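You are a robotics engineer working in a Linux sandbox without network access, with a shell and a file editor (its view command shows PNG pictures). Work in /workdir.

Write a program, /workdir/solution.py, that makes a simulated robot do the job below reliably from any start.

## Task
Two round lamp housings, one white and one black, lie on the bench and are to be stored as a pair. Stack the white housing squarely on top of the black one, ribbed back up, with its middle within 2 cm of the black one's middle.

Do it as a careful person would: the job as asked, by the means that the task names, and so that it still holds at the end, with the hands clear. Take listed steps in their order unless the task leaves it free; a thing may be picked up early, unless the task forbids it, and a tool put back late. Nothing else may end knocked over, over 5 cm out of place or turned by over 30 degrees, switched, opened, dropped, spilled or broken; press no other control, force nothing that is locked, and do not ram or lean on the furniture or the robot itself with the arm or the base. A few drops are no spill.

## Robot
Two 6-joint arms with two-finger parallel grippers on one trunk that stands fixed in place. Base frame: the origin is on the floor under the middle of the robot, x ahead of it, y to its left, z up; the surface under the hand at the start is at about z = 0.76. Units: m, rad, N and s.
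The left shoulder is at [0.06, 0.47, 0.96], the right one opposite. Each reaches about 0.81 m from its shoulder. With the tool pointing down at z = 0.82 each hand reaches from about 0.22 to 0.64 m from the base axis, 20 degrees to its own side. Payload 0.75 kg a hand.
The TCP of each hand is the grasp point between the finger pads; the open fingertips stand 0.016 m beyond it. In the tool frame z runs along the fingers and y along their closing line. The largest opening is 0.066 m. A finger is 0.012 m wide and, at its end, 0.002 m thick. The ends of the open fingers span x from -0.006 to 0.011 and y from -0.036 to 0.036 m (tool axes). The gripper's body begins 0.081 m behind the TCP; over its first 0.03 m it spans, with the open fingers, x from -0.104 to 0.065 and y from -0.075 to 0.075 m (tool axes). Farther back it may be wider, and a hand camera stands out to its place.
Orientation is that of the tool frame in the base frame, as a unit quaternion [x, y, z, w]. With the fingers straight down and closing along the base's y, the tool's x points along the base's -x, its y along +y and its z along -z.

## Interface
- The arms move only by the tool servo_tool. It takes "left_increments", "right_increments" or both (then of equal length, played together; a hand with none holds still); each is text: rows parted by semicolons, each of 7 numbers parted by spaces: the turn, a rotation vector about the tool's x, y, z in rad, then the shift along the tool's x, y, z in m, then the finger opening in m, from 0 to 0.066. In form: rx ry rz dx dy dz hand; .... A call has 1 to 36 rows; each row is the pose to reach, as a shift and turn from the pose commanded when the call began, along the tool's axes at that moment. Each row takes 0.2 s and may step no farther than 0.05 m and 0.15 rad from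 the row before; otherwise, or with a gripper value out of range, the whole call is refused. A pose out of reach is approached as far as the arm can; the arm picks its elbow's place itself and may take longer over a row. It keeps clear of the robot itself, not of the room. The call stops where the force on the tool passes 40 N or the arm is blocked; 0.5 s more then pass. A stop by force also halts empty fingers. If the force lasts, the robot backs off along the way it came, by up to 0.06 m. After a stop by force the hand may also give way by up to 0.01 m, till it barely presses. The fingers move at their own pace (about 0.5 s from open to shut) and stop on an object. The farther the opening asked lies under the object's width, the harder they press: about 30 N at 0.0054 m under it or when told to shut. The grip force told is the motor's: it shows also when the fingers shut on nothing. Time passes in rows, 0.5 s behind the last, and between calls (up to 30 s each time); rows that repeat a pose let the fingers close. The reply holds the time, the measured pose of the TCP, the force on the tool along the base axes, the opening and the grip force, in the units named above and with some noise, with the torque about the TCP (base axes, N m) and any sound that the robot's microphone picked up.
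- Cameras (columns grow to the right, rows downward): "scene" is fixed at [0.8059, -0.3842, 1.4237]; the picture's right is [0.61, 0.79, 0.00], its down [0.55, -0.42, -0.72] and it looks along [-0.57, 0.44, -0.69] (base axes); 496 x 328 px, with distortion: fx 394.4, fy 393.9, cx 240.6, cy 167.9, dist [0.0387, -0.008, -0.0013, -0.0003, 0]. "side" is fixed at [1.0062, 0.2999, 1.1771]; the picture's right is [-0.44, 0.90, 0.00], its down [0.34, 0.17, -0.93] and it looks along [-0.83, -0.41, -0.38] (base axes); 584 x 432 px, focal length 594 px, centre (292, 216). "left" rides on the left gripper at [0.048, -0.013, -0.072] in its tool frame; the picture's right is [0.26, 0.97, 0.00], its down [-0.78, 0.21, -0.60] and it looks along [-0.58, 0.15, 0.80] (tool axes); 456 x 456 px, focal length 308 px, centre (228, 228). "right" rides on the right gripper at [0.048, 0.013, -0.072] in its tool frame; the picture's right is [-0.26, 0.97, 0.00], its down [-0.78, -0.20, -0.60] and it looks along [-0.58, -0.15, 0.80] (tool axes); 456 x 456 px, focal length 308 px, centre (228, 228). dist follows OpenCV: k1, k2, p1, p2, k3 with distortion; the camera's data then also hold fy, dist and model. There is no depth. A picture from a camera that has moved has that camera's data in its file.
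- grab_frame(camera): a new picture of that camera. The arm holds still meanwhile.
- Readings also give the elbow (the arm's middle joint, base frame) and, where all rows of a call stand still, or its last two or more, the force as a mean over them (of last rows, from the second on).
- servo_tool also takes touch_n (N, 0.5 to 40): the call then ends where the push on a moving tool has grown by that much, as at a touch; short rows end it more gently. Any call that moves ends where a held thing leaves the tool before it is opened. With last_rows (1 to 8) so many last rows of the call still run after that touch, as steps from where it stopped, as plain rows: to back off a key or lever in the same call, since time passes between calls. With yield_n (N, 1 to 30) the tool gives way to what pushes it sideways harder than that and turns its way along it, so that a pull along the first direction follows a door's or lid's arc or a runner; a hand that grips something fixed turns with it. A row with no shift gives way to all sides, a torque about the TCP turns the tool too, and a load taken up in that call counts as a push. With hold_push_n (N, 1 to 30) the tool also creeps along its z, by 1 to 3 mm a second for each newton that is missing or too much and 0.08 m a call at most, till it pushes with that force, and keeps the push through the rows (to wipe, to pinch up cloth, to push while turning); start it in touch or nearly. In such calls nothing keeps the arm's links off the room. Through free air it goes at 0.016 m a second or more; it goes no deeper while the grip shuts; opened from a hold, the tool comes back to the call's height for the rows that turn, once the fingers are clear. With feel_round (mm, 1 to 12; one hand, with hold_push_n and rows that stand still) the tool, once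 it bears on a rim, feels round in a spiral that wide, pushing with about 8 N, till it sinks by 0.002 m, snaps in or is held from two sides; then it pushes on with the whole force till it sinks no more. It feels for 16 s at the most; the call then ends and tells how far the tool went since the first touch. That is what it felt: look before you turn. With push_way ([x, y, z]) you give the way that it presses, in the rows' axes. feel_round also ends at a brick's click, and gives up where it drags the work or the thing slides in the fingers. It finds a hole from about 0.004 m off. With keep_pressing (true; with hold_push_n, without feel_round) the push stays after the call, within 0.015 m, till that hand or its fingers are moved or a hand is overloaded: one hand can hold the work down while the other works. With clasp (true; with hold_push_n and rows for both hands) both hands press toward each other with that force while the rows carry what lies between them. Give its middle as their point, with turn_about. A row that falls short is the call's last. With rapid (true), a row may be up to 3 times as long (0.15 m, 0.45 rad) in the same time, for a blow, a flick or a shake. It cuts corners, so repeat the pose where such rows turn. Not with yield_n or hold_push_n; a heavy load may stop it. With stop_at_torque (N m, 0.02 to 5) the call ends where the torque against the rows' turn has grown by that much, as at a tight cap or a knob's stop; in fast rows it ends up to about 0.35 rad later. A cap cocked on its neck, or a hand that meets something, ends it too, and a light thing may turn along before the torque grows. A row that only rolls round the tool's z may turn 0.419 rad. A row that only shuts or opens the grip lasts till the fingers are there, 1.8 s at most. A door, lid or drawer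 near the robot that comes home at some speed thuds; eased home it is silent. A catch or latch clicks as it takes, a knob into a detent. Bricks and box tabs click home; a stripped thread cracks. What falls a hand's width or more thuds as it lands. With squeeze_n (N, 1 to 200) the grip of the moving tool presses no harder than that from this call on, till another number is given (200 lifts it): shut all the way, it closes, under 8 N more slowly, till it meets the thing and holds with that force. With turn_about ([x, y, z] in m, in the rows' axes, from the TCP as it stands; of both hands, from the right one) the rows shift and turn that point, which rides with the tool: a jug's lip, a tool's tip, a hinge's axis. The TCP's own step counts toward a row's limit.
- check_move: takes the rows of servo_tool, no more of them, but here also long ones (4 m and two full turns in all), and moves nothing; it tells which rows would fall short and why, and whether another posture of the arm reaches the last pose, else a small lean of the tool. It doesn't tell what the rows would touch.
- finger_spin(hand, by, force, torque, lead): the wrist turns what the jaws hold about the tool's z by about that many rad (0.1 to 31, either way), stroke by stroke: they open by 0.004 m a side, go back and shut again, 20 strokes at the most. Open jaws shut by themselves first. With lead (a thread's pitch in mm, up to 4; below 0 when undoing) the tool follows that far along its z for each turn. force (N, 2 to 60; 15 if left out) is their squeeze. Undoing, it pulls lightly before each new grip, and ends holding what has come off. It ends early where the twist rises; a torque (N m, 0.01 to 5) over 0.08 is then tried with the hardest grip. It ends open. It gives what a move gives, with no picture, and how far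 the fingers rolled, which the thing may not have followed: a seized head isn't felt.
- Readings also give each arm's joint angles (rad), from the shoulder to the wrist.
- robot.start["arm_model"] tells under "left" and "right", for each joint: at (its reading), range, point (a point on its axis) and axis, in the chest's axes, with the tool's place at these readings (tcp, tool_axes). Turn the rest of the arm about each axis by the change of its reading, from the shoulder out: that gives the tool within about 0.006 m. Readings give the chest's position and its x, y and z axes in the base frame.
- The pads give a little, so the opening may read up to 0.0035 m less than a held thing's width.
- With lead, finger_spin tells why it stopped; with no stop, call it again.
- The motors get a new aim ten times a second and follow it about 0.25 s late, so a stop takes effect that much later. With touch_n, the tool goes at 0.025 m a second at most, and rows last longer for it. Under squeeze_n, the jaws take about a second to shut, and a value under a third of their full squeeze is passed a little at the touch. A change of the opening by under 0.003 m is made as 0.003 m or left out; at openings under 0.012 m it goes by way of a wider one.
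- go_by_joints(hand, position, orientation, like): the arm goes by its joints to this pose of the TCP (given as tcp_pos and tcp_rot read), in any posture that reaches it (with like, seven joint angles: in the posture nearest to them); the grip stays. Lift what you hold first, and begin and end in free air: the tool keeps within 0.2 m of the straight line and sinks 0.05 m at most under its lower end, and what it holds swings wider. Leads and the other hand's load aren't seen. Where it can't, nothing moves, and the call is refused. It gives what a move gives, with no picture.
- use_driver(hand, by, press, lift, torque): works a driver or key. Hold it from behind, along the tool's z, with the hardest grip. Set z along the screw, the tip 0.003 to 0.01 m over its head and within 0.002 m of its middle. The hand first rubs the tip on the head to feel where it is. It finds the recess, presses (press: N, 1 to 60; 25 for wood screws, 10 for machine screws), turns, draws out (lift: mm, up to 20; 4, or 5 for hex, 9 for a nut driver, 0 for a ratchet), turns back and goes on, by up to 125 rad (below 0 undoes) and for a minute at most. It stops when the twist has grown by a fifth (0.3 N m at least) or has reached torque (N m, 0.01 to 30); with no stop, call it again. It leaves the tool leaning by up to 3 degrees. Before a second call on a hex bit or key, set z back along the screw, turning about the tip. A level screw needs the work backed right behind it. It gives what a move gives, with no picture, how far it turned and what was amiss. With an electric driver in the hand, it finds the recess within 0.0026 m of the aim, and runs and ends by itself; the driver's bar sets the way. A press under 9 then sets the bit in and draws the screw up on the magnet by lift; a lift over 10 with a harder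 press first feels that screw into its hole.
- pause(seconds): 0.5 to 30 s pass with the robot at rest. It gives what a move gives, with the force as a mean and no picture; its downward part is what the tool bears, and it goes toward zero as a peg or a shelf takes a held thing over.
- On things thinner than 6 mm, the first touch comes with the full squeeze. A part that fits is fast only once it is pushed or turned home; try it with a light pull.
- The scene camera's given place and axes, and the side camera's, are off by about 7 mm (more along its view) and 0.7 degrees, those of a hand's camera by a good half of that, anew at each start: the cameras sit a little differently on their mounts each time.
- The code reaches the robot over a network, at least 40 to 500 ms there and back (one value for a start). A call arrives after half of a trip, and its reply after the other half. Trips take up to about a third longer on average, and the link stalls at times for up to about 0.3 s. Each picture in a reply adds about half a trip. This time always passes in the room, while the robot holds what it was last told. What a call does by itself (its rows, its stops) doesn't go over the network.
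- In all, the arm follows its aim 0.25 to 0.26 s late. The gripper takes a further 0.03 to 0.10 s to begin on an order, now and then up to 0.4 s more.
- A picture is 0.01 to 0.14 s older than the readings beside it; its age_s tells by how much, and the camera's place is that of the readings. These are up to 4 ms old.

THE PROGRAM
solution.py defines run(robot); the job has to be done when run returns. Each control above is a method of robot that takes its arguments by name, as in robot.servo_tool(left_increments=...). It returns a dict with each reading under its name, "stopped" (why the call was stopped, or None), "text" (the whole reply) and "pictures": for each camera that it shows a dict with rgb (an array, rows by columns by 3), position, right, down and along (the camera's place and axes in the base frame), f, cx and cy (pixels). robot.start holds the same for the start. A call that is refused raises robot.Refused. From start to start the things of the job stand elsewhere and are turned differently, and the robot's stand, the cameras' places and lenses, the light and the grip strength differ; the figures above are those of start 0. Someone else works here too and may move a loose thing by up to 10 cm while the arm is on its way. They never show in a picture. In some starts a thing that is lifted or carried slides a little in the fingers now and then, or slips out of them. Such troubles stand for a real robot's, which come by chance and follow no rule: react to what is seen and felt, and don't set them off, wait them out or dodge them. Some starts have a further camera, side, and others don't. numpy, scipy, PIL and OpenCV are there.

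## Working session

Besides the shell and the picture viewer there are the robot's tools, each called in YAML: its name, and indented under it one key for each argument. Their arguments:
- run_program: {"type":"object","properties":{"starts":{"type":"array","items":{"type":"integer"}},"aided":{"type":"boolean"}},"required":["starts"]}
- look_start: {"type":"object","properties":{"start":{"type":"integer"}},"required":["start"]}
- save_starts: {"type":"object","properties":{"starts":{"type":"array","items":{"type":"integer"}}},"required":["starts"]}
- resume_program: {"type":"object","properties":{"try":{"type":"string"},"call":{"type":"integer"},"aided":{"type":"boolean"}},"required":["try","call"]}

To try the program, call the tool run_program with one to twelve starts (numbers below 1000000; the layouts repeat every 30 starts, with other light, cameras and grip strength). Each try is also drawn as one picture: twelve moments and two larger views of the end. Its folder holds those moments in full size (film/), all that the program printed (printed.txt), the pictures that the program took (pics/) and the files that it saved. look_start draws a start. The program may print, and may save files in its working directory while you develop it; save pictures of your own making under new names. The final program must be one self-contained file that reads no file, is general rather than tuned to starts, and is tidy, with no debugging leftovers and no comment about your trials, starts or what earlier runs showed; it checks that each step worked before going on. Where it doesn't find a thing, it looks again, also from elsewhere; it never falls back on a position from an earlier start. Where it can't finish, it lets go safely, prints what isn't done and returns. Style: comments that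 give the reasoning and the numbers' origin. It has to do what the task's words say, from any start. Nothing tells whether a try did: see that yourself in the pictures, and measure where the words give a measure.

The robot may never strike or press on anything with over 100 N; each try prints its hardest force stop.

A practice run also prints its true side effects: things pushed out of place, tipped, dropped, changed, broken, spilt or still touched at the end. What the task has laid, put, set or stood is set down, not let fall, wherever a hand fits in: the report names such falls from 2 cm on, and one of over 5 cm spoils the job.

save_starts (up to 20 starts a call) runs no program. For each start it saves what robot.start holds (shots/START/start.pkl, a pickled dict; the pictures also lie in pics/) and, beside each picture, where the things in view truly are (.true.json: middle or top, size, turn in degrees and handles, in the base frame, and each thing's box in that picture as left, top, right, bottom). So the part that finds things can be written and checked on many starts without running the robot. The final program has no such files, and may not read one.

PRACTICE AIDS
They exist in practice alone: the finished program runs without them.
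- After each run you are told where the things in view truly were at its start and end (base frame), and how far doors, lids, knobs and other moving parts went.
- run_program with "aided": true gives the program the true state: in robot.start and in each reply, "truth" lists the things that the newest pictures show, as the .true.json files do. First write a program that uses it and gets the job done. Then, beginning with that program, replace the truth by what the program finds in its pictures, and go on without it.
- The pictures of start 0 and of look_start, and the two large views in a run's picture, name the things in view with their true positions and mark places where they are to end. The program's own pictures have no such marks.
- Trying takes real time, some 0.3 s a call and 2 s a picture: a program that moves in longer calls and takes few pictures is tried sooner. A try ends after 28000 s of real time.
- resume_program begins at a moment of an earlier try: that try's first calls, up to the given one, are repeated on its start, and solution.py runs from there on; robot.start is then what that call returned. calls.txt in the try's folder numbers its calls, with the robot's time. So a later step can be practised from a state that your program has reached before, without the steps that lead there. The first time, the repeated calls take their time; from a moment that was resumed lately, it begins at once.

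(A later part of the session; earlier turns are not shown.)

```bash
cd /workdir && cat src/b_vision.py
```

```text
# ------------------------------------------------------------------------------------ vision
# Both housings are colourless, the bench and the card on it are brown. So things are told apart by
# their tint, log(red / blue), which no lamp's brightness changes: within 0.1 of zero on a housing,
# 0.28 and more on the bench. The white one is 1.4 times as bright as the bench and more, the black
# one at most about as bright.

BENCH = grid((0.5, 0.0), (0.32, 0.65), 0.01)  # all that lies within the arms' reach
# A fitted height or lean may stray this far from its guess at the price of one pixel's misfit.
SLACK = np.array([0.03, 0.1, 0.1])
# A fit errs by up to twice its doubt. One that is SHARP tells height and lean better than the arms'
# readings; chance edges on the robot or in the room, taken for a housing, are more than VAGUE.
SHARP, VAGUE = 0.003, 0.025


def ramp(values, low, high):
    return np.clip((values - low) / (high - low), 0, 1)


def sample(image, pixels):
    """The image between its pixels; 0 outside of it."""
    if pixels.size == 0:
        return np.zeros(pixels.shape[:-1])
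    table = np.asarray(pixels, np.float32).reshape(-1, pixels.shape[-2], 2)
    return cv2.remap(image, table, None, cv2.INTER_LINEAR).reshape(pixels.shape[:-1])


class View:
    """A picture with its camera, and a mask of the pixels that nothing known stands in front of."""

    def __init__(self, picture):
        self.origin = np.array(picture["position"], float)
        axes = np.array([picture[name] for name in ("right", "down", "along")], float)
        self.axes = Rotation.from_matrix(axes).as_matrix()
        self.focal = np.array([picture["f"], picture.get("fy") or picture["f"]], float)
        self.centre = np.array([picture["cx"], picture["cy"]], float) - 0.5
        self.distortion = np.zeros(5) if picture.get("dist") is None else picture["dist"]
        self.rgb = cv2.GaussianBlur(picture["rgb"].astype(np.float32), (0, 0), 0.7)  # less grain
        self.clear = np.ones(self.rgb.shape[:2], np.float32)
        self.balance(0.0)

    def balance(self, cast):
        """Take out a colour cast, which is the tint that the camera gives to colourless things."""
        # The 4 keeps the tint of nearly black pixels steady.
        rgb = self.rgb * np.exp([-cast / 2, 0, cast / 2], dtype=np.float32) + 4
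        red, light, blue = cv2.split(cv2.GaussianBlur(rgb, (0, 0), 1.0))
        self.tint = np.log(red / blue)
        brown = light[self.tint > 0.28]
        # Brightness is in percent of the bench's. An overexposed bench counts as 170 at the most,
        # so that the white housing, cut off at 255, is still half as bright again.
        percent = min(np.median(brown if brown.size else light), 170) / 100
        self.red, self.green, self.blue = cv2.split(rgb / percent)
        self.light = light / percent

    def frame(self):
        return frame(self.origin, Rotation.from_matrix(self.axes.T).as_rotvec())

    def project(self, points):
        local = (np.asarray(points) - self.origin) @ self.axes.T
        x, y = (np.clip(local[..., i] / np.maximum(local[..., 2], 1e-3), -9, 9) for i in (0, 1))
        k1, k2, p1, p2, k3 = self.distortion
        r2 = np.minimum(x * x + y * y, 1.5)  # far outside the picture the polynomial folds back
        radial = 1 + r2 * (k1 + r2 * (k2 + r2 * k3))
        bent = [x * radial + 2 * p1 * x * y + p2 * (r2 + 2 * x * x),
                y * radial + p1 * (r2 + 2 * y * y) + 2 * p2 * x * y]
        return np.stack(bent, -1) * self.focal + self.centre

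    def scale(self, pose):
        """Pixels to the metre at that pose."""
        return self.focal[0] / length(pose[:3, 3] - self.origin)

    def shows(self, pixels):
        return sample(self.clear, pixels) > 0.99

    def hide(self, pixels, margin=4):
        """Mask the convex patch that these pixels span."""
        hull = cv2.convexHull(np.round(pixels).astype(np.int32))
        cv2.fillConvexPoly(self.clear, hull, 0)
        cv2.polylines(self.clear, [hull], True, 0, 2 * margin)

    def hide_housing(self, pose):
        body = np.vstack([circle(*FLANGE_LOW, 48), circle(DRUM_TOP[0], STACK_Z, 48)])
        self.hide(self.project(placed(pose, body)), max(2, round(0.002 * self.scale(pose))))

    def hide_ball(self, middle, radius):
        if (middle - self.origin) @ self.axes[2] > radius:
            self.hide(self.project(middle + circle(radius, 0, 12) @ self.axes))

    def hide_arm(self, tool, elbow):
        """Mask a dark arm, lest it pass for the black housing: fingers, body, then the links."""
        fingers, body, wrist = placed(tool, [[0, 0, -0.03], [-0.02, 0, -0.11], [0, 0, -0.2]])
        self.hide_ball(fingers, 0.045)
        self.hide_ball(body, 0.08)
        for middle in np.vstack([np.linspace(body, wrist, 4), np.linspace(wrist, elbow, 9)]):
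            self.hide_ball(middle, 0.045)

    def hide_own_fingers(self, tool, opening):
        for finger in finger_outlines(opening):
            pixels = self.project(placed(tool, finger))
            # Both edges run on straight to the picture's border.
            pixels[[0, 4]] += 4 * (pixels[[0, 4]] - pixels[[1, 3]])
            self.hide(pixels)
        if opening < 0.05:
            # Closing jaws bring their knuckles into view, which leave only a wedge between them.
            for side in (-1, 1):
                knuckle = (KNUCKLE + [0, opening / 2, 0]) * [1, side, 1]
                self.hide(self.project(placed(tool, knuckle)))


def finger_outlines(opening):
    return [(FINGER + [0, opening / 2, 0]) * [1, side, 1] for side in (-1, 1)]


def mount_error(view, tool, opening):
    """Where a hand's camera truly sits, from where its own open fingers appear.

    Gives the shift from its stated place (tool axes) and the share of the outline that agrees.
    """
    points, outward = [], []
    for side, finger in zip((1, -1), finger_outlines(opening)):
        for corner, count in ((0, 14), (2, 5), (3, 20)):
            edge = placed(tool, np.linspace(finger[corner], finger[corner + 1], count + 2)[1:-1])
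            du, dv = np.diff(view.project(edge[[0, -1]]), axis=0)[0]
            points.append(edge)
            outward.append(np.tile(side * np.array([dv, -du]) / np.hypot(du, dv), (count, 1)))
    points, outward = np.vstack(points), np.vstack(outward)

    # First try all shifts up to four times the stated error: dark finger inside, brighter outside.
    shifts = np.vstack([np.c_[across, np.full(len(across), depth)]
                        for across in [grid(0, 0.013, 0.001)]
                        for depth in np.linspace(-0.015, 0.015, 11)]) @ view.axes
    pixels = view.project(points - shifts[:, None])
    inside, outside = (sample(view.red, pixels + step * outward) for step in (-4, 4))
    agreement = ramp(outside - inside, 15, 45) * (inside > 0) * (inside < 90)
    shift = shifts[np.argmax(agreement.mean(1))]

    for reach in (8, 4):
        steps = np.arange(-reach - 1, reach + 1.1, 0.5)
        pixels = view.project(points - shift)
        profile = sample(view.red, pixels[:, None] + steps[:, None] * outward[:, None])
        rise = profile[:, 4:] - profile[:, :-4]
        found = pixels + steps[2:-2][rise.argmax(1)][:, None] * outward
        sharp = (rise.max(1) > 15) & (profile.min(1) > 0)
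        if sharp.sum() < 20:
            return np.zeros(3), 0.0
        result = least_squares(
            lambda trial: np.sum((view.project(points - trial) - found) * outward, 1)[sharp],
            shift, loss="cauchy", x_scale=1e-3)
        shift = result.x
    return tool[:3, :3].T @ shift, np.sum(np.abs(result.fun) < 1.5) / len(points)


def likeness(view, colour, poses):
    """For each pose, from 0 to 1: whether the housing's colour fills it, with none all round."""
    inner = view.project(placed(poses, np.vstack(
        [circle(0.03, BACK_Z, 8), circle(0.058, BACK_Z, 16), circle(0.078, FLANGE_TOP[1], 24)])))
    # All round means 14 mm beyond the flange, or beyond the drum where that hides the flange.
    middle = view.project(placed(poses, [[0, 0, 0.015]]))
    low = view.project(placed(poses, circle(0.1, 0, 24)))
    high = view.project(placed(poses, circle(0.08, BACK_Z, 24)))
    outer = np.where((length(high - middle) > length(low - middle))[..., None], high, low)

    grey = ramp(view.tint, 0.24, 0.14)
    bright = ramp(view.light, 115, 140).astype(np.float32)
    own = grey * (bright if colour == "white" else 1 - bright)
    around = 1 - grey
    if colour == "white":
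        around = np.maximum(around, 0.7 * (1 - bright))  # it may lie on the black one
    score = 1.0
    for image, pixels in ((own, inner), (around, outer)):
        shown = view.shows(pixels)
        # The 4 gives a low score where only few of the points are in view.
        score *= (sample(image, pixels) * shown).sum(1) / (shown.sum(1) + 4)
    return score


def outline(view, pose):
    """Points of the housing that lie on its outline in the picture, their normals and weights."""
    rings = [circle(*ring, 90) for ring in (FLANGE_LOW, FLANGE_TOP, DRUM_TOP, STEP)]
    pixels = [view.project(placed(pose, ring)) for ring in rings]
    flange, drum = np.vstack(pixels[:2]), np.vstack(pixels[2:])
    hulls = [cv2.convexHull(part.astype(np.float32)) for part in (flange, drum)]
    rows = []
    # The drum's top is a row of fins: a ragged edge, which counts for less.
    for ring, curve, weight in zip(rings, pixels, (1.0, 1.0, 0.4)):
        du, dv = (np.roll(curve, -1, 0) - np.roll(curve, 1, 0)).T
        normals = np.c_[dv, -du] / (np.hypot(du, dv)[:, None] + 1e-9)
        normals *= np.sign(np.sum(normals * (curve - curve.mean(0))))
        for point, normal, beyond in zip(ring, normals, (curve + 0.2 * normals).tolist()):
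            if all(cv2.pointPolygonTest(hull, tuple(beyond), False) < 0 for hull in hulls):
                rows.append([*point, *normal, weight])
    rows = np.reshape(rows, (-1, 6))
    return rows[:, :3], rows[:, 3:5], rows[:, 5]


def edges(view, colour, pixels, normals, reach):
    """Along each normal, the step from housing to background: its pixel, and if there is one."""
    steps = np.arange(-reach - 3, reach + 3.1, 0.5)
    lines = pixels[:, None] + steps[:, None] * normals[:, None]
    tint, light, shown = sample(view.tint, lines), sample(view.light, lines), view.shows(lines)
    inside, outside = np.s_[:, :-12], np.s_[:, 12:]  # 3 pixels to either side of each step
    border = (tint[outside] > np.maximum(tint[inside] + 0.1, 0.17))
    if colour == "white":
        profile = -sample(view.blue, lines)
        border |= light[outside] < np.minimum(0.55 * light[inside], 100)
        border &= light[inside] > 80
    else:
        profile = sample(view.red - view.blue, lines)
    border &= (tint[inside] < 0.2) & shown[inside] & shown[outside]
    steps = steps[6:-6]
    rise = np.where(border, profile[:, 8:-4] - profile[:, 4:-8], 0)
    rise = rise * (1 - 0.3 * (steps / reach) ** 2)  # of two like steps, the nearer one wins
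    best = rise.argmax(1)
    found = (rise.max(1) > 4) & (np.abs(steps[best]) < reach)
    return pixels + steps[best][:, None] * normals, found


def middle_hole(view, pose):
    """The pixel of the dark hole in the middle of the back, or None if that isn't plain to see."""
    scale = view.scale(pose)
    reach = max(3, int(0.012 * scale))
    patch = np.round(view.project(placed(pose, [[0, 0, BACK_Z]]))) + grid(0, reach, 1)
    shown = view.shows(patch)
    if shown.mean() < 0.9:
        return None
    # Blurred to the hole's size, so that the thin shadows between the ribs fade.
    light = sample(cv2.GaussianBlur(view.green, (0, 0), max(0.7, 0.0022 * scale)), patch)
    patch, light = patch[shown], light[shown]
    darkest, usual = light.argmin(), np.median(light)
    if light[darkest] > 0.72 * usual or np.abs(patch[darkest] - patch.mean(0)).max() > reach - 1:
        return None
    weights = np.maximum((usual + light[darkest]) / 2 - light, 0)
    weights *= length(patch - patch[darkest]) <= 0.006 * scale + 1
    return weights @ patch / weights.sum()


class Match:
    """What a picture shows within `reach` of the outline of a housing that lies about at `pose`."""

    def __init__(self, view, colour, pose, reach):
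        self.view, self.pose, self.doubt = view, pose, np.inf
        points, normals, weights = outline(view, pose)
        pixels = view.project(placed(pose, points))
        pixel_reach = max(3, round(reach * view.scale(pose)))
        targets, found = edges(view, colour, pixels, normals, pixel_reach)
        self.points, self.targets = points[found], targets[found]
        self.normals = normals[found] * weights[found, None]
        self.shown = view.shows(pixels).sum()
        self.hole = middle_hole(view, pose) if reach < 0.01 else None

    def misfit(self, pose):
        """By how many pixels a housing at that pose misses each edge point, and the hole."""
        pixels = self.view.project(placed(pose, self.points))
        parts = [np.sum((pixels - self.targets) * self.normals, 1)]
        if self.hole is not None:
            # The hole tells height from distance, so it counts as much as six edge points.
            parts += 6 * [self.view.project(placed(pose, [[0, 0, BACK_Z]]))[0] - self.hole]
        return np.concatenate(parts)

    def confirmed(self):
        """The number of edge points within a pixel, or 0.6 mm, of the outline."""
        near = max(1, 0.0006 * self.view.scale(self.pose))
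        return np.sum(np.abs(self.misfit(self.pose)[:len(self.points)]) < near)


def nudged(pose, change):
    """The pose shifted by change[:3] and leant about the base's x and y by change[3:]."""
    return frame(pose[:3, 3] + change[:3], [*change[3:], 0]) @ frame(-pose[:3, 3]) @ pose


def best_changes(residuals, start, outlier):
    """Changes for `nudged` that make the residuals least; those over `outlier` count for little.

    Also gives the doubt: how far the first five changes would put the rim off, if each residual
    were a pixel off. It is some millimetres for a whole outline, and centimetres for one side.
    """
    scale = np.resize([0.01, 0.01, 0.01, 0.1, 0.1], len(start))
    result = least_squares(residuals, start, loss="cauchy", f_scale=outlier, x_scale=scale)
    variances = np.diag(np.linalg.inv(result.jac.T @ result.jac + np.eye(len(start))))
    return result.x, np.sqrt(variances[:3].sum() + FLANGE_TOP[0] ** 2 * variances[3:5].sum())


def fit(view, colour, guess, reaches=(0.02, 0.012, 0.006, 0.004, 0.003)):
    """Shift and lean the guess till its outline lies on the picture's edges: a Match, or None."""
    def residuals(trial):
        return np.r_[match.misfit(nudged(guess, trial)), trial[2:] / SLACK]

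    change = np.zeros(5)
    for reach in reaches:  # from a rough guess to the nearest edges
        match = Match(view, colour, nudged(guess, change), reach)
        if len(match.points) < 12:
            return None
        outlier = max(0.6, reach * view.scale(guess) / 8)
        change, match.doubt = best_changes(residuals, change, outlier)
    match.pose = nudged(guess, change)
    # Half of the outline that is in view has to lie on edges, and a sixth of the whole at least.
    believable = match.confirmed() >= max(16, 0.5 * match.shown) and match.doubt < VAGUE
    return match if believable else None


def find(view, colour, poses):
    """Look for a housing at these poses, and fit the three likeliest: the best Match, or None."""
    scores, matches = likeness(view, colour, poses), []
    while len(matches) < 3 and scores.max() > 0.2:
        pose = poses[scores.argmax()]
        matches.append(fit(view, colour, pose))
        scores[rim_apart(poses, pose) < 0.015] = 0  # so near, the fit would end in the same place
    return max(filter(None, matches), key=Match.confirmed, default=None)


def on_back(view, image, pose):
    """The image's usual value on the back of a housing; None where that is out of sight."""
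    pixels = view.project(placed(pose, circle(0.04, BACK_Z, 24)))
    shown = view.shows(pixels)
    return np.median(sample(image, pixels)[shown]) if shown.any() else None


def colour_cast(view):
    """The camera's colour cast, with a housing on the bench for a grey card; None if it shows none.

    A housing is found under a cast of 0.1, so guesses 0.2 apart leave no gap.
    """
    for guess in (0, 0.2, -0.2, 0.4, -0.4):
        view.balance(guess)
        for colour in ("black", "white"):  # the white one may be overexposed
            match = find(view, colour, level(BENCH))
            # Under a wrong guess other things pass for a housing, with 70 % of its outline at most.
            if match is not None and match.confirmed() > 0.8 * match.shown:
                tint = on_back(view, view.tint, match.pose)
                if tint is not None and abs(tint) < 0.2:
                    return guess + tint
    return None


def fit_together(pairs):
    """The white housing's frame in the black one's, and the doubt, from (white, black) Matches.

    The black one lies flat, so it tells each camera's true place and lean, whatever the readings
    say. Two hands' cameras that face each other give this frame to 0.5 mm and 0.7 degrees.
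    """
    white, black = pairs[0]
    guess = np.linalg.inv(unturned(black.pose)) @ unturned(white.pose)

    def residuals(changes):
        shared, *own = changes.reshape(-1, 5)
        parts = []
        for (white, black), change in zip(pairs, own):
            below = nudged(black.pose, change)
            above = unturned(below) @ nudged(guess, shared) @ spin(yaw_of(white.pose))
            parts += [black.misfit(below), white.misfit(above), change[2:] / SLACK]
        return np.concatenate(parts)

    changes = np.zeros(5 + 5 * len(pairs))
    for outlier in (4, 0.6):
        changes, doubt = best_changes(residuals, changes, outlier)
    return nudged(guess, changes[:5]), doubt


def white_from_black(pairs):
    """As `fit_together`, but only from pairs that are plain in themselves; there may be none."""
    doubts = [fit_together([pair])[1] for pair in pairs]
    plain = [pairs[index] for index in np.argsort(doubts) if doubts[index] < VAGUE]
    return fit_together(plain) if plain else (None, np.inf)


def toward_clip(view, pose):
    """The white housing's pose, turned by the least that points its x at a clip; or None."""
    # The dark parts: the hinge on the back's edge, and the blade sloping down to the flange.
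    hinge = [(0.067, across, 0.036) for across in (-0.014, -0.008, 0.008, 0.014)]
    blade = [(radius, across, height) for across in (-0.005, 0, 0.005)
             for radius, height in ((0.072, 0.032), (0.077, 0.0255), (0.082, 0.019))]
    clips = np.vstack([hinge + blade, np.multiply(hinge + blade, [-1, -1, 1])])
    turned = pose @ spin(np.radians(np.arange(-90, 90)))
    pixels = view.project(placed(turned, clips))
    white = on_back(view, view.light, pose)
    if white is None:
        return None
    # A clip is a quarter as bright as the back, or nearly half where that is overexposed.
    dark = (ramp(sample(view.light, pixels) / white, 0.6, 0.25) * view.shows(pixels)).mean(1)
    dark = np.mean([np.roll(dark, degrees) for degrees in range(-3, 4)], 0)
    return turned[dark.argmax()] if dark.max() - np.median(dark) > 0.12 else None
```

```bash
cd /workdir && cat src/c_robot.py
```

```text
# --------------------------------------------------------------------------------- the robot

BAND = 0.06  # the most that friction in a shoulder makes up; beyond it the hand is held back


class Arm:
    """One arm: its reach, and the friction in its shoulder."""

    def __init__(self, start, hand):
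        model = start["arm_model"][hand]
        joints = np.array([model["point"][i] for i in (1, 3, 5)] + [model["tcp"]])
        self.shoulder = joints[0] + start["chest position"]
        self.upper, self.fore, self.to_tcp = length(np.diff(joints, axis=0))
        self.jaws = OPEN
        # The shoulder sticks till its aim leads it by an angle: this one down, that one up. The
        # two lie 0.03 to 0.05 rad apart, which is 2 to 3 cm at the hand. They are learnt in moving.
        self.leads = np.zeros(2)
        self.aim = None  # the shoulder's, where known

    def wrist(self, tools):
        """From the shoulder to the wrist, for these tool frames."""
        return tools[..., :3, 3] - self.to_tcp * tools[..., :3, 2] - self.shoulder

    def slope(self, tools, link, other):
        """The slope of the line to the wrist, and a link's angle to it by the law of cosines."""
        wrist = self.wrist(tools)
        stretch = length(wrist)
        cosine = (stretch ** 2 + link ** 2 - other ** 2) / (2 * stretch * link)
        return np.arcsin(wrist[..., 2] / stretch), np.arccos(np.clip(cosine, -1, 1))

    def ease(self, tools):
        """1 where the arm reaches a tool frame freely, falling to 0 where it just stalls."""
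        wrist = self.wrist(tools)
        forearm = np.subtract(*self.slope(tools, self.fore, self.upper))
        along = np.sum(wrist[..., :2] * tools[..., :2, 2], -1) / length(wrist[..., :2])
        cosine = np.cos(forearm) * along + np.sin(forearm) * tools[..., 2, 2]
        bend = np.arccos(np.clip(cosine, -1, 1))
        # An arm stalls within 6 mm of its full stretch and within 10 degrees of a straight wrist,
        # and the wrist's range ends at 1.83 rad.
        spare = self.upper + self.fore - 0.006 - length(wrist)
        margins = [spare / 0.04, (bend - 0.175) / 0.25, (1.8 - bend) / 0.2]
        return np.minimum(np.min(margins, axis=0), 1)

    def shoulder_angle(self, tool):
        return np.add(*self.slope(tool, self.upper, self.fore))

    def raised(self, tool, angle):
        """That tool frame with the shoulder alone turned up by the angle."""
        axis = np.cross(self.wrist(tool), UP)
        return frame(self.shoulder, axis / length(axis) * angle) @ frame(-self.shoulder) @ tool

    def lead(self, start, end):
        """The lead for a move; one of under 0.001 rad gets only a share of it."""
        way = self.shoulder_angle(end) - self.shoulder_angle(start)
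        return np.interp(way, [-0.001, 0.001], self.leads)

    def aims(self, path):
        """The frames to ask for so that the hand follows a path that begins where it is."""
        rest = self.leads.mean()
        now = rest if self.aim is None else self.aim - self.shoulder_angle(path[0])
        now = np.clip(now, rest - BAND / 2, rest + BAND / 2)
        lead = self.lead(path[0], path[-1])
        aims = [self.raised(tool, lead - now) for tool in path]
        # At the end the lead is taken back, or the shoulder would creep on by 0.6 mm a second.
        return aims + [self.raised(path[-1], rest - now)]

    def learn(self, start, end, reached):
        """What the shoulder has fallen short by in a move is added to its lead that way."""
        start, end, reached = map(self.shoulder_angle, (start, end, reached))
        self.aim = end + self.leads.mean()
        if abs(end - start) > 0.001:
            up = int(end > start)
            self.leads[up] += end - reached
            band = np.clip(self.leads[1] - self.leads[0], 0, BAND)
            self.leads[up] = self.leads[1 - up] + (band if up else -band)


class Arms(dict):
    """Both arms by name. Moves the hands to frames in the base frame."""

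    def __init__(self, robot):
        super().__init__({hand: Arm(robot.start, hand) for hand in HANDS})
        self.robot = robot
        self.state = robot.start

    def tool(self, hand):
        turn = Rotation.from_quat(self.state[f"{hand}_tcp_rot"]).as_rotvec()
        return frame(self.state[f"{hand}_tcp_pos"], turn)

    def opening(self, hand):
        return self.state[f"{hand}_width"]

    def miss(self, hand, goal):
        """How far the hand is from that frame; a turn counts as at 10 cm from its axis."""
        turn, shift = np.split(increment(self.tool(hand), goal), 2)
        return max(length(shift), 0.1 * length(turn))

    def move(self, goals, step):
        """Move these hands together in straight lines toward their goals, by at most `step` a row.

        The rows are reckoned from where a hand is, not from where it was told to be, so what held
        it back in the last move is made up for in this one. Only half of the last 3 mm is asked
        for: else the sticking joints hunt round the goal by a millimetre or two.
        """
        changes = np.array([increment(self.tool(hand), goal) for hand, goal in goals.items()])
        turn = min(4 * step, 0.12)  # turns slow down along with the shifts
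        count = max(length(changes[:, :3]).max() / turn, length(changes[:, 3:]).max() / step)
        count = int(np.clip(np.ceil(count), 1, 32))
        # The first row takes up the friction, and the last ones wait for the arm to come to rest.
        shares = np.minimum(np.arange(count + 3) / count, 1)
        paths = {}
        for hand, goal in goals.items():
            asked = max(0.5, 1 - 0.0015 / max(self.miss(hand, goal), 1e-6))
            paths[hand] = [between(self.tool(hand), goal, asked * share) for share in shares]
        self.play({hand: [increment(path[0], aim) for aim in self[hand].aims(path)]
                   for hand, path in paths.items()})
        for hand, (start, *_, end) in paths.items():
            arm = self[hand]
            if "out of reach" in self.state["text"]:  # the call ended early, with the lead still on
                arm.aim = arm.shoulder_angle(self.tool(hand)) + arm.lead(start, end)
            else:
                arm.learn(start, end, self.tool(hand))

    def settle(self, goals, step, limits):
        """Move once for each limit, till every hand is that near its goal; False if none is met.

        The limits are to widen, as an arm near its full stretch hunts round its goal by some mm.
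        """
        for limit in limits:
            self.move(goals, step)
            if all(self.miss(hand, goal) < limit for hand, goal in goals.items()):
                return True
        return False

    def set_jaws(self, hand, opening):
        self[hand].jaws = opening
        # Four rows at rest cover the gripper's delay of up to 0.5 s and its stroke of 0.5 s.
        self.play({hand: np.zeros((4, 6))})

    def pause(self, seconds):
        self.state = {**self.state, **self.robot.pause(seconds=seconds)}

    def play(self, rows):
        increments = {
            f"{hand}_increments": "; ".join(
                " ".join(f"{value:.5f}" for value in [*row, self[hand].jaws]) for row in rows[hand])
            for hand in rows}
        try:
            self.state = self.robot.servo_tool(**increments)
            amiss = self.state["stopped"]
        except self.robot.Refused as refusal:
            amiss = refusal
        if amiss:
            for hand in rows:
                self[hand].aim = None
            raise Trouble(f"a move did not run to its end: {amiss}")


class Eyes:
    """Takes pictures and makes Views of them, with the robot's own parts masked."""

    def __init__(self, robot, arms):
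        self.robot, self.arms = robot, arms
        pictures = robot.start["pictures"]
        self.fixed = [camera for camera in pictures if camera not in HANDS]
        self.tool_from_camera = {
            hand: np.linalg.inv(View(pictures[hand]).frame()) @ arms.tool(hand) for hand in HANDS}
        self.mounts = dict.fromkeys(HANDS, (np.zeros(3), 0.0))
        self.casts = dict.fromkeys(pictures)

    def view(self, camera):
        reply = self.robot.grab_frame(camera=camera)
        self.arms.state = {**self.arms.state, **reply}  # the joints creep while they stand
        view = View(reply["pictures"][camera])
        if camera in HANDS:
            tool, opening = view.frame() @ self.tool_from_camera[camera], self.arms.opening(camera)
            # The dark fingers don't show against every background: go on till they did.
            if self.mounts[camera][1] < 0.8 and opening > 0.06:
                found = mount_error(view, tool, opening)
                self.mounts[camera] = max(self.mounts[camera], found, key=lambda mount: mount[1])
            view.origin += tool[:3, :3] @ self.mounts[camera][0]
            view.hide_own_fingers(tool, opening)
        for hand in HANDS:
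            if hand != camera:
                view.hide_arm(self.arms.tool(hand), self.arms.state[f"{hand}_elbow"])
        if self.casts[camera] is None:
            self.casts[camera] = colour_cast(view)
        view.balance(self.casts[camera] or 0.0)
        return view
```

```bash
cd /workdir && cat src/d_job.py
```

```text
# ----------------------------------------------------------------------------------- the job

# Where the fingertips go, as (radius, height) in the housing's frame. From HOVER and NEAR the
# hand's camera has the whole housing between the open fingers. At GRIP the tips lie on the lower
# half of the clip's blade, 11 mm over the flange and right against the two bosses of its hinge.
# 5 mm farther out the hold is too weak, and farther in the jaws would shut on the bosses. So they
# half close at BESIDE and go in from there, which at worst pushes the housing a few millimetres.
HOVER, NEAR, BESIDE, GRIP = (0.10, 0.10), (0.088, 0.055), (0.084, 0.015), (0.078, 0.014)
CLIP_WIDTH = (0.009, 0.017)  # 14 mm, less up to 3.5 mm that the pads give
HALF_SHUT = 0.022  # between the clip's width and the 32 mm across the bosses
# The fingers lean outward from the housing. Under 15 degrees their broad roots touch its back;
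# past 45 the camera nears the bench.
TILTS = np.radians([15, 20, 25, 30, 35, 40, 45])

# The far rim may hang 12 mm lower than the readings tell (5 degrees), and a slide adds up to 10 mm.
CARRY_Z = STACK_Z + 0.022
CLEAR_Z = 0.13  # empty fingertips this high pass 5 cm over the finished stack
MEETING_DISTANCE = 0.225  # leaves 53 mm between the flanges for the fingers
PLINTH_X = 0.22  # nearer than this, a hand's camera has to stay over the robot's own plinth
MOVED = 0.136  # the 10 cm that someone may move a housing by, and the cameras' errors
ALLOWED = 0.02  # the offset between the middles that the task gives
# The white housing is hollow, and its rim (radius 70 mm) just spans the black one's back (67 mm).
# It bears on the two hinges alone, and slides off one of them if it comes down 1 mm aside or is
# pressed on aslant. So it is centred and levelled in the air, and let go from a gap of 2 mm.
GAP = 0.002
CENTRED, LEVEL = 0.0005, np.radians(0.7)  # what the two hands' cameras can tell
SURE = 0.0013  # their doubt together; one of them alone leaves two to three times as much
GAP_LEEWAY = 0.0013  # two thirds of the gap, so that some of it is left
FLAT = np.radians(2.5)  # three times LEVEL; off a hinge it leans by 4 degrees or more
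ROUNDS = 12  # the job takes one or two; each slip or moved housing takes one more
SEATINGS = 4  # each may nudge the black one by up to 1 cm, and it has to stay within 5 cm

HEADINGS = np.radians(np.arange(0, 360, 10))
# The white housing on top of the black one but off its hinges, in the black one's frame.
ASKEW = np.vstack([frame(np.insert(grid(0, 0.032, 0.008), 2, STACK_Z - 0.004, axis=1), lean)
                   for angle in (0.17, 0.35) for lean in circle(angle, 0, 8)])
# How it can slide in the fingers, in its own frame: down from them, and swinging about the clip.
PIVOT = np.array([GRIP[0], 0, 0.022])  # about the middle of where the pads touch the clip
SLIDES = np.array([frame(PIVOT - [inward, 0, down], (0, -swing, 0)) @ frame(-PIVOT)
                   for inward in (-0.008, 0, 0.008) for down in np.arange(0, 0.025, 0.005)
                   for swing in np.arange(-0.1, 0.45, 0.05)])
# (x, y, heading) for the left hand to look from, 27 cm up; the right hand's are their mirror image.
# The first two also take the arms out of the fixed cameras' view.
LOOKOUTS = [(0.30, 0.42, -0.7), (0.30, 0.42, 0.1), (0.34, 0.15, 0.0), (0.45, 0.20, -0.5)]


def other_than(hand):
    return HANDS[1 - HANDS.index(hand)]


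def hand_at(station, tilt):
    """The tool's frame in the housing's: fingers astride the clip, pointing down and inward."""
    radius, height = station
    return frame((radius, 0, height), (0, tilt, 0)) @ frame(turn=(np.pi, 0, 0)) @ frame(-FINGERTIP)


# Where the empty hand may watch the black housing from, clear of the white one. Near it, straight
# across from the other hand and at about 30 degrees is best; the rest is for a shorter reach.
WATCH_COSTS, WATCH_FRAMES = map(np.array, zip(*[
    (cost + 0.3 * abs(turn) + 0.5 * abs(tilt - 0.5), spin(turn) @ hand_at(station, tilt))
    for cost, station in ((0, (0.13, 0.10)), (0.3, (0.20, 0.12)), (0.6, (0.28, 0.15)))
    for turn in (-0.5, 0, 0.5) for tilt in TILTS[1::2]]))


def around(poses, reach):
    """That pose, or these, shifted in their own plane by up to `reach` each way."""
    shifts = frame(np.insert(grid(0, reach, 0.008), 2, 0, axis=1))
    return (poses[..., None, :, :] @ shifts).reshape(-1, 4, 4)


def misread(pose):
    """Where a hand's camera may see a housing at that pose: it is 6 degrees off, 25 mm at 25 cm."""
    leans = [(0, 0), *circle(0.1, 0, 4)[:, :2]]
    return around(np.array([nudged(pose, [0, 0, height, *lean])
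                            for height in np.linspace(-0.024, 0.024, 5) for lean in leans]), 0.048)


class Hold:
    """The white housing in one hand."""

    def __init__(self, arms, hand, pose, seen):
        self.arms, self.hand = arms, hand
        self.seen = self.in_tool(seen)  # as the hand's own camera has it, with that camera's errors
        self.grip = self.in_tool(pose)  # as it is best known
        self.first_grip = self.grip

    def in_tool(self, pose):
        return np.linalg.inv(self.arms.tool(self.hand)) @ pose

    def pose(self):
        return self.arms.tool(self.hand) @ self.grip

    def holding(self):
        return self.arms.opening(self.hand) > CLIP_WIDTH[0]

    def look(self, view):
        """The housing in the hand's own picture: a Match."""
        expected = self.arms.tool(self.hand) @ self.seen
        stayed = fit(view, "white", expected, reaches=(0.004, 0.003))
        slid = find(view, "white", expected @ SLIDES)
        if stayed is None and slid is None:
            raise Trouble("the white housing is not to be seen in the hand")
        # The fingers hide most of its outline, so a slide has to fit clearly better than none.
        if stayed is None or (slid is not None and slid.confirmed() > 1.2 * stayed.confirmed()):
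            return slid
        return stayed

    def follow(self, view):
        """Make up for what it has sagged or slid since the last picture; gives the Match."""
        match = self.look(view)
        seen = self.in_tool(match.pose)
        self.seen, self.grip = seen, seen @ np.linalg.inv(self.seen) @ self.grip
        return match

    def check(self):
        """A hold that has given way by more than the wrist can make up for is to be renewed."""
        if length(increment(self.first_grip, self.grip)[:2]) > np.radians(15):
            raise Trouble("the white housing has swung down in the fingers")

    def unswing(self):
        """Reckon with the grip that is left once the bench has swung the housing back level."""
        tip = placed(np.linalg.inv(self.grip), [FINGERTIP])
        self.grip = frame(FINGERTIP - placed(self.first_grip, tip)[0]) @ self.first_grip

    def toward(self, goal, step=0.008):
        """One move toward the goal; gives by how much the housing's rim then misses it."""
        self.arms.move({self.hand: goal @ np.linalg.inv(self.grip)}, step)
        if not self.holding():
            raise Trouble("the clip has slipped out of the fingers")
        return rim_apart(goal, self.pose())

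    def reach(self, goal, within, tries=5):
        return any(self.toward(goal) < within for _ in range(tries))


class Job:
    def __init__(self, robot):
        self.arms = Arms(robot)
        self.eyes = Eyes(robot, self.arms)
        self.white = None  # its frame
        self.black = None  # its xy
        self.seatings = 0
        self.approaches = Counter()  # by hand and tilt, since the last good pinch

    def result(self):
        """As last seen: the offset between the middles (infinite unless stacked), and the lean."""
        stacked = abs(height_of(self.white) - STACK_Z) < 0.012
        offset = length(xy_of(self.white) - self.black) if stacked else np.inf
        return offset, lean_of(self.white)

    # ---- looking

    def survey(self):
        """Find both housings afresh, if need be from other places."""
        for lookout in [None, *LOOKOUTS]:
            if lookout:
                x, y, heading = lookout
                self.arms.move({hand: level((x, side * y), 0.27, np.pi + side * heading)
                                @ hand_at((0, 0), 0) for hand, side in zip(HANDS, (1, -1))}, 0.03)
            if self.look_round():
                return
        raise Trouble("the two housings are not both to be seen")

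    def look_round(self):
        """Take each housing from the camera that tells it best; False if one is in no picture."""
        white_poses = level(BENCH)
        if self.black is not None:
            near_black = resting(grid(self.black, 0.15, 0.008), self.black)
            white_poses = np.vstack([white_poses, near_black, level(self.black) @ ASKEW])
        whites, blacks, pairs = [], [], []
        for camera in [*HANDS, *self.eyes.fixed]:
            view = self.eyes.view(camera)

            def doubt(match):
                # A hand's camera is turned by some degrees; a fixed one is off by 1 to 2 cm.
                error = 0.06 * length(match.pose[:3, 3] - view.origin) if camera in HANDS else 0.018
                return error + match.doubt

            white = find(view, "white", white_poses)
            if white is not None:
                turned = toward_clip(view, white.pose)
                if turned is not None:
                    whites.append((doubt(white), turned))
                view.hide_housing(white.pose)
            black = find(view, "black", level(BENCH))
            if black is not None:
                blacks.append((doubt(black), xy_of(black.pose)))
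                if white is not None:
                    pairs.append((white, black))
        if blacks:
            self.black = min(blacks, key=lambda entry: entry[0])[1]
        if not (whites and blacks):
            return False
        white = min(whites, key=lambda entry: entry[0])[1]
        if length(xy_of(white) - self.black) < 2 * FLANGE_TOP[0]:
            # It may lie on the black one, and only pictures of both tell how.
            relative = white_from_black(pairs)[0]
            if relative is None:
                return False
            white = level(self.black) @ relative @ spin(yaw_of(white))
        on_bench = length(xy_of(white) - self.black) > FLANGE_TOP[0] + STEP[0]
        self.white = level(xy_of(white), 0, yaw_of(white)) if on_bench else white
        return True

    def see_white(self, hand, expected, within):
        """The white housing as this hand's camera has it, x toward the clip that it is to take."""
        view = self.eyes.view(hand)
        match = find(view, "white", misread(expected))
        pose = None if match is None else toward_clip(view, match.pose)
        if pose is None:
            raise Trouble(f"the {hand} hand's camera does not show the white housing and its clip")
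        if (length(xy_of(pose) - xy_of(expected)) > within
                or abs(wrap(yaw_of(pose) - yaw_of(expected))) > 0.3):
            raise Trouble("the white housing is not where it was")
        return pose

    def see_black(self, hand):
        """Make sure, as far as this hand's camera shows it, that the black one is still there."""
        match = find(self.eyes.view(hand), "black", around(level(self.black), MOVED))
        # The survey and this camera may each be 2 cm off.
        if match is not None and length(xy_of(match.pose) - self.black) > 0.04:
            raise Trouble("the black housing is not where it was")

    def sight(self, hold):
        """Find the black housing from the held one; gives the doubt, infinite if not found."""
        pairs = []
        for cameras in (HANDS, self.eyes.fixed):
            views = {camera: self.eyes.view(camera) for camera in cameras}
            for camera, view in views.items():
                white = (hold.follow(view) if camera == hold.hand
                         else find(view, "white", misread(hold.pose())))
                if white is not None:
                    view.hide_housing(white.pose)
                    # This camera errs about the black one as it does about the white one.
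                    expected = white.pose @ np.linalg.inv(hold.pose()) @ level(self.black)
                    black = find(view, "black", around(expected, MOVED))
                    if black is not None:
                        pairs.append((white, black))
            relative, doubt = white_from_black(pairs)
            if doubt < 2 * SHARP:
                break
        if relative is not None:
            held = hold.pose()
            self.black = xy_of(held) - xy_of(relative)
            if doubt < SHARP:
                hold.grip = hold.in_tool(level(self.black) @ relative @ spin(yaw_of(held)))
        return doubt

    # ---- planning

    def watch(self, hand, white):
        """The ease and the frame for the empty hand to watch from, facing the one with `white`."""
        outward = -white[:2, 0]
        # If the white one comes from the watcher's side, it keeps behind it.
        middle = self.black + outward * max((xy_of(white) - self.black) @ outward, 0)
        tools = level(middle, 0, yaw_of(white) + np.pi) @ WATCH_FRAMES
        eases = self.arms[hand].ease(tools) - WATCH_COSTS
        return eases.max(), tools[eases.argmax()]

    def ways(self, hand, starts, ends):
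        """For each start (rows) and end (columns): the ease of the carry and the hand's tilt."""
        starts, shares = starts[:, None, None], np.r_[0, np.linspace(0, 1, 6), 1]
        turns = wrap(yaw_of(ends[:, None]) - yaw_of(starts))
        xy = xy_of(starts) + shares[:, None] * (xy_of(ends[:, None]) - xy_of(starts))
        paths = level(xy, CARRY_Z, yaw_of(starts) + shares * turns)
        paths[:, :, :1], paths[:, :, -1] = starts, ends
        eases = []
        for tilt in TILTS:
            tools = paths @ hand_at(GRIP, tilt)
            # The camera's middle has to stay 4 cm over the bench, and higher over what is on it.
            camera = placed(tools, [HAND_CAMERA])[..., 0, :]
            obstacles = [camera[..., 0] < PLINTH_X, length(camera[..., :2] - self.black) < 0.13]
            too_low = camera[..., 2] < BENCH_Z + np.select(obstacles, [0.1, 0.065], 0.04)
            ease = np.where(too_low, -9, self.arms[hand].ease(tools)).min(-1)
            # The hold is firmest at a tilt of about 26 degrees; a short turn beats a long one.
            ease -= 3 * (tilt - 0.45) ** 2 + 0.1 * abs(turns[..., 0])
            # An approach that has failed twice gives way to one from another angle.
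            eases.append(ease - 0.3 * (self.approaches[hand, tilt] // 2))
        return np.max(eases, axis=0), TILTS[np.argmax(eases, axis=0)]

    def meeting_places(self):
        """Poses beside the black housing, where one hand can leave the white one to the other."""
        spots = self.black + circle(MEETING_DISTANCE, 0, 24)[:, :2]
        # There is bench as near to the robot as a housing lies; nearer may be its edge.
        inland = spots[:, 0] >= min(self.white[0, 3], self.black[0])
        return level(spots[inland, None], 0, HEADINGS).reshape(-1, 4, 4)

    def plan(self):
        """The easiest next carry: the hand, its tilt, and the white one's pose before and after."""
        starts = np.array([self.white, self.white @ spin(np.pi)])
        stacks, meetings = level(self.black, STACK_Z, HEADINGS), self.meeting_places()
        # How well the other hand can watch, for each hand and heading over the black one.
        watching = {hand: 0.3 + np.array([self.watch(other_than(hand), end)[0] for end in stacks])
                    for hand in HANDS}
        options = []
        for hand in HANDS:
            other = other_than(hand)
            onward = self.ways(other, meetings @ spin(np.pi), stacks)[0]
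            onward = np.minimum(onward, watching[other]).max(1)
            # Handing over takes a second pinch, so it has to be much easier than going straight.
            for ends, after, cost in ((stacks, watching[hand], 0), (meetings, onward, 0.35)):
                eases, tilts = self.ways(hand, starts, ends)
                eases = np.minimum(eases, after) + 0.1 * eases - cost
                row, column = np.unravel_index(eases.argmax(), eases.shape)
                carry = hand, tilts[row, column], starts[row], ends[column]
                options.append((eases[row, column], carry))
        return max(options, key=lambda option: option[0])[1]

    # ---- acting

    def advance(self):
        """Carry the white housing onto the black one, or to where the other hand can."""
        hand, tilt, start, end = self.plan()
        stacking = height_of(end) > STACK_Z / 2
        where = "onto" if stacking else "beside"
        print(f"The {hand} hand carries the white housing {where} the black one.")
        post = self.watch(other_than(hand), level(xy_of(start), 0, yaw_of(end)))[1]
        self.approaches[hand, tilt] += 1
        hold = self.pinch(hand, tilt, start, post)
        self.approaches.clear()
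        try:
            self.lift(hold)
            if stacking:
                self.bring_over(hold, yaw_of(end))
                self.seat(hold, yaw_of(end))
                return
            self.carry(hold, xy_of(end), yaw_of(end))
        except Trouble as trouble:
            if not hold.holding():
                raise
            print(f"Setting it down, as {trouble}.")
        self.set_down(hold)

    def pinch(self, hand, tilt, start, post):
        """Close in on the clip by the hand's own camera and shut; the watcher goes to its post."""
        seen = start
        for station, within in ((HOVER, 0.04), (NEAR, 0.012)):
            goals = {hand: seen @ hand_at(station, tilt)}
            if station == HOVER:
                goals[other_than(hand)] = post
            if not self.arms.settle(goals, 0.03, limits=(0.008, 0.01, 0.015, 0.02)):
                raise Trouble("an arm does not reach the white housing")
            seen = self.see_white(hand, seen, within)
        self.see_black(other_than(hand))
        for station, opening in ((BESIDE, HALF_SHUT), (GRIP, SHUT)):
            goals = {hand: seen @ hand_at(station, tilt)}
            if not self.arms.settle(goals, 0.01, limits=np.linspace(0.0015, 0.005, 10)):
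                raise Trouble("the fingers do not get beside the clip")
            self.arms.set_jaws(hand, opening)
        if not CLIP_WIDTH[0] < self.arms.opening(hand) < CLIP_WIDTH[1]:
            raise Trouble("the fingers have missed the clip")
        # The survey tells height and lean better than this one camera.
        shift, turn = xy_of(seen) - xy_of(start), wrap(yaw_of(seen) - yaw_of(start))
        hold = Hold(self.arms, hand, frame((*shift, 0)) @ start @ spin(turn), seen)
        hold.seen = hold.in_tool(hold.look(self.eyes.view(hand)).pose)  # slides count from here
        return hold

    def lift(self, hold):
        """Straight up at first, so that its rim does not catch on a hinge, and only then level."""
        start = hold.pose()
        hold.reach(frame((0, 0, 0.012)) @ start, within=0.005)
        if not hold.reach(level(xy_of(start), CARRY_Z, yaw_of(start)), within=0.004):
            raise Trouble("the arm does not lift the white housing")

    def carry(self, hold, xy, yaw, careful=True):
        """In short legs, with a look before each whether the housing has slid in the fingers."""
        start = level(xy_of(hold.pose()), CARRY_Z, yaw_of(hold.pose()))
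        end = level(xy, CARRY_Z, yaw)
        legs = int(np.ceil(rim_apart(start, end) / 0.04))
        for leg in range(legs):
            hold.follow(self.eyes.view(hold.hand))
            if careful:
                hold.check()
            here = between(start, end, leg / legs)
            if rim_apart(hold.pose(), here) > 0.005:
                hold.reach(here, within=0.004)
            if not hold.reach(between(start, end, (leg + 1) / legs), within=0.005) and careful:
                raise Trouble("the arm does not follow")

    def set_down(self, hold):
        """Lower the housing: onto the black one if it is over its middle, else onto the bench."""
        with suppress(Trouble):
            self.sight(hold)
        away = xy_of(hold.pose()) - self.black
        if ALLOWED < length(away) < MEETING_DISTANCE - 0.02:
            with suppress(Trouble):
                spot = self.black + MEETING_DISTANCE * away / length(away)
                self.carry(hold, spot, yaw_of(hold.pose()), careful=False)
        hold.unswing()
        rest = resting(xy_of(hold.pose()), self.black, yaw_of(hold.pose()))
        for height, within in ((0.008, 0.005), (0, 0.002)):
            with suppress(Trouble):
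                if hold.holding():
                    hold.reach(frame((0, 0, height)) @ rest, within)

    def bring_over(self, hold, yaw):
        """Carry it over the black one. The other hand makes way for it, then closes in to watch."""
        def post_watcher():
            watcher = other_than(hold.hand)
            post = self.watch(watcher, level(xy_of(hold.pose()), 0, yaw))[1]
            if self.arms.miss(watcher, post) > 0.02:
                self.arms.settle({watcher: post}, 0.03, limits=(0.01, 0.02))

        post_watcher()
        self.carry(hold, self.black, yaw)
        post_watcher()

    def seat(self, hold, yaw):
        """Look and correct by turns till it hovers just over the black one's middle, and let go."""
        # The joints move by jerks of about a millimetre, so it takes some tries to hit the middle.
        # With each look the limits widen a little, lest an arm that sticks badly try for ever.
        for leeway in np.linspace(1, 3, 16):
            doubt = self.sight(hold)
            if doubt > VAGUE:
                raise Trouble("the black housing is not to be seen from the held one")
            hold.check()
            self.arms.pause(0.5)  # for new readings, as the joints have crept meanwhile
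            pose = hold.pose()
            aside, above = length(xy_of(pose) - self.black), height_of(pose) - STACK_Z - GAP
            errors = aside / CENTRED, abs(above) / GAP_LEEWAY, lean_of(pose) / LEVEL, doubt / SURE
            if max(errors) < leeway:
                self.seatings += 1
                self.arms.set_jaws(hold.hand, OPEN)
                return
            if aside > 0.004:
                self.bring_over(hold, yaw)
                if doubt > SHARP:  # not known well enough to go down on
                    continue
            # From afar it stops 4 mm short, as the move itself changes the readings' errors.
            short = 0.004 if aside > 0.004 or above > 0.006 else 0
            goal = level(self.black, STACK_Z + GAP + short, yaw)
            for _ in range(3 if short else 12):
                miss = hold.toward(goal)
                if miss < 0.0015 * leeway and length(xy_of(hold.pose() - goal)) < CENTRED * leeway:
                    break
            if miss > 0.01:
                break
        raise Trouble("the white housing does not come to rest over the black one's middle")

    def withdraw(self, height=CLEAR_Z):
        """Open the jaws and draw the hands back along their fingers, up to that height."""
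        for hand in HANDS:
            for _ in range(3):
                try:
                    if self.arms.opening(hand) < 0.06:
                        self.arms.set_jaws(hand, OPEN)
                    tool = self.arms.tool(hand)
                    rise = BENCH_Z + height - placed(tool, [FINGERTIP])[0, 2]
                    if rise > 0.035:
                        back = tool @ frame((0, 0, rise / min(tool[2, 2], -0.5)))
                        self.arms.settle({hand: back}, 0.015, limits=(0.02, 0.03))
                    break
                except Trouble as trouble:
                    print(f"While letting go, {trouble}.")


def in_words(offset, lean):
    return f"{offset * 1000:.0f} mm off its middle and {np.degrees(lean):.0f} degrees off level"


def run(robot):
    job = Job(robot)
    for remaining in range(ROUNDS, -1, -1):
        offset = lean = np.inf
        try:
            job.survey()
            offset, lean = job.result()
            # Half of the allowance is kept for the cameras' errors.
            finished = offset < ALLOWED / 2 and (lean < FLAT or job.seatings >= SEATINGS)
            if finished or remaining == 0:
                break
            if np.isfinite(offset):
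                print(f"Seating it again, as it lies on the black one {in_words(offset, lean)}.")
            job.advance()
        except Trouble as trouble:
            print(f"Looking again, as {trouble}.")
        job.withdraw()
    job.withdraw(CLEAR_Z + 0.06)
    if offset < ALLOWED:
        verdict = "Done" if lean < FLAT else "Not square"
        print(f"{verdict}: the white housing lies on the black one, {in_words(offset, lean)}.")
    else:
        print("Not done: the white housing is not seen on the black one within 2 cm of its middle.")
```

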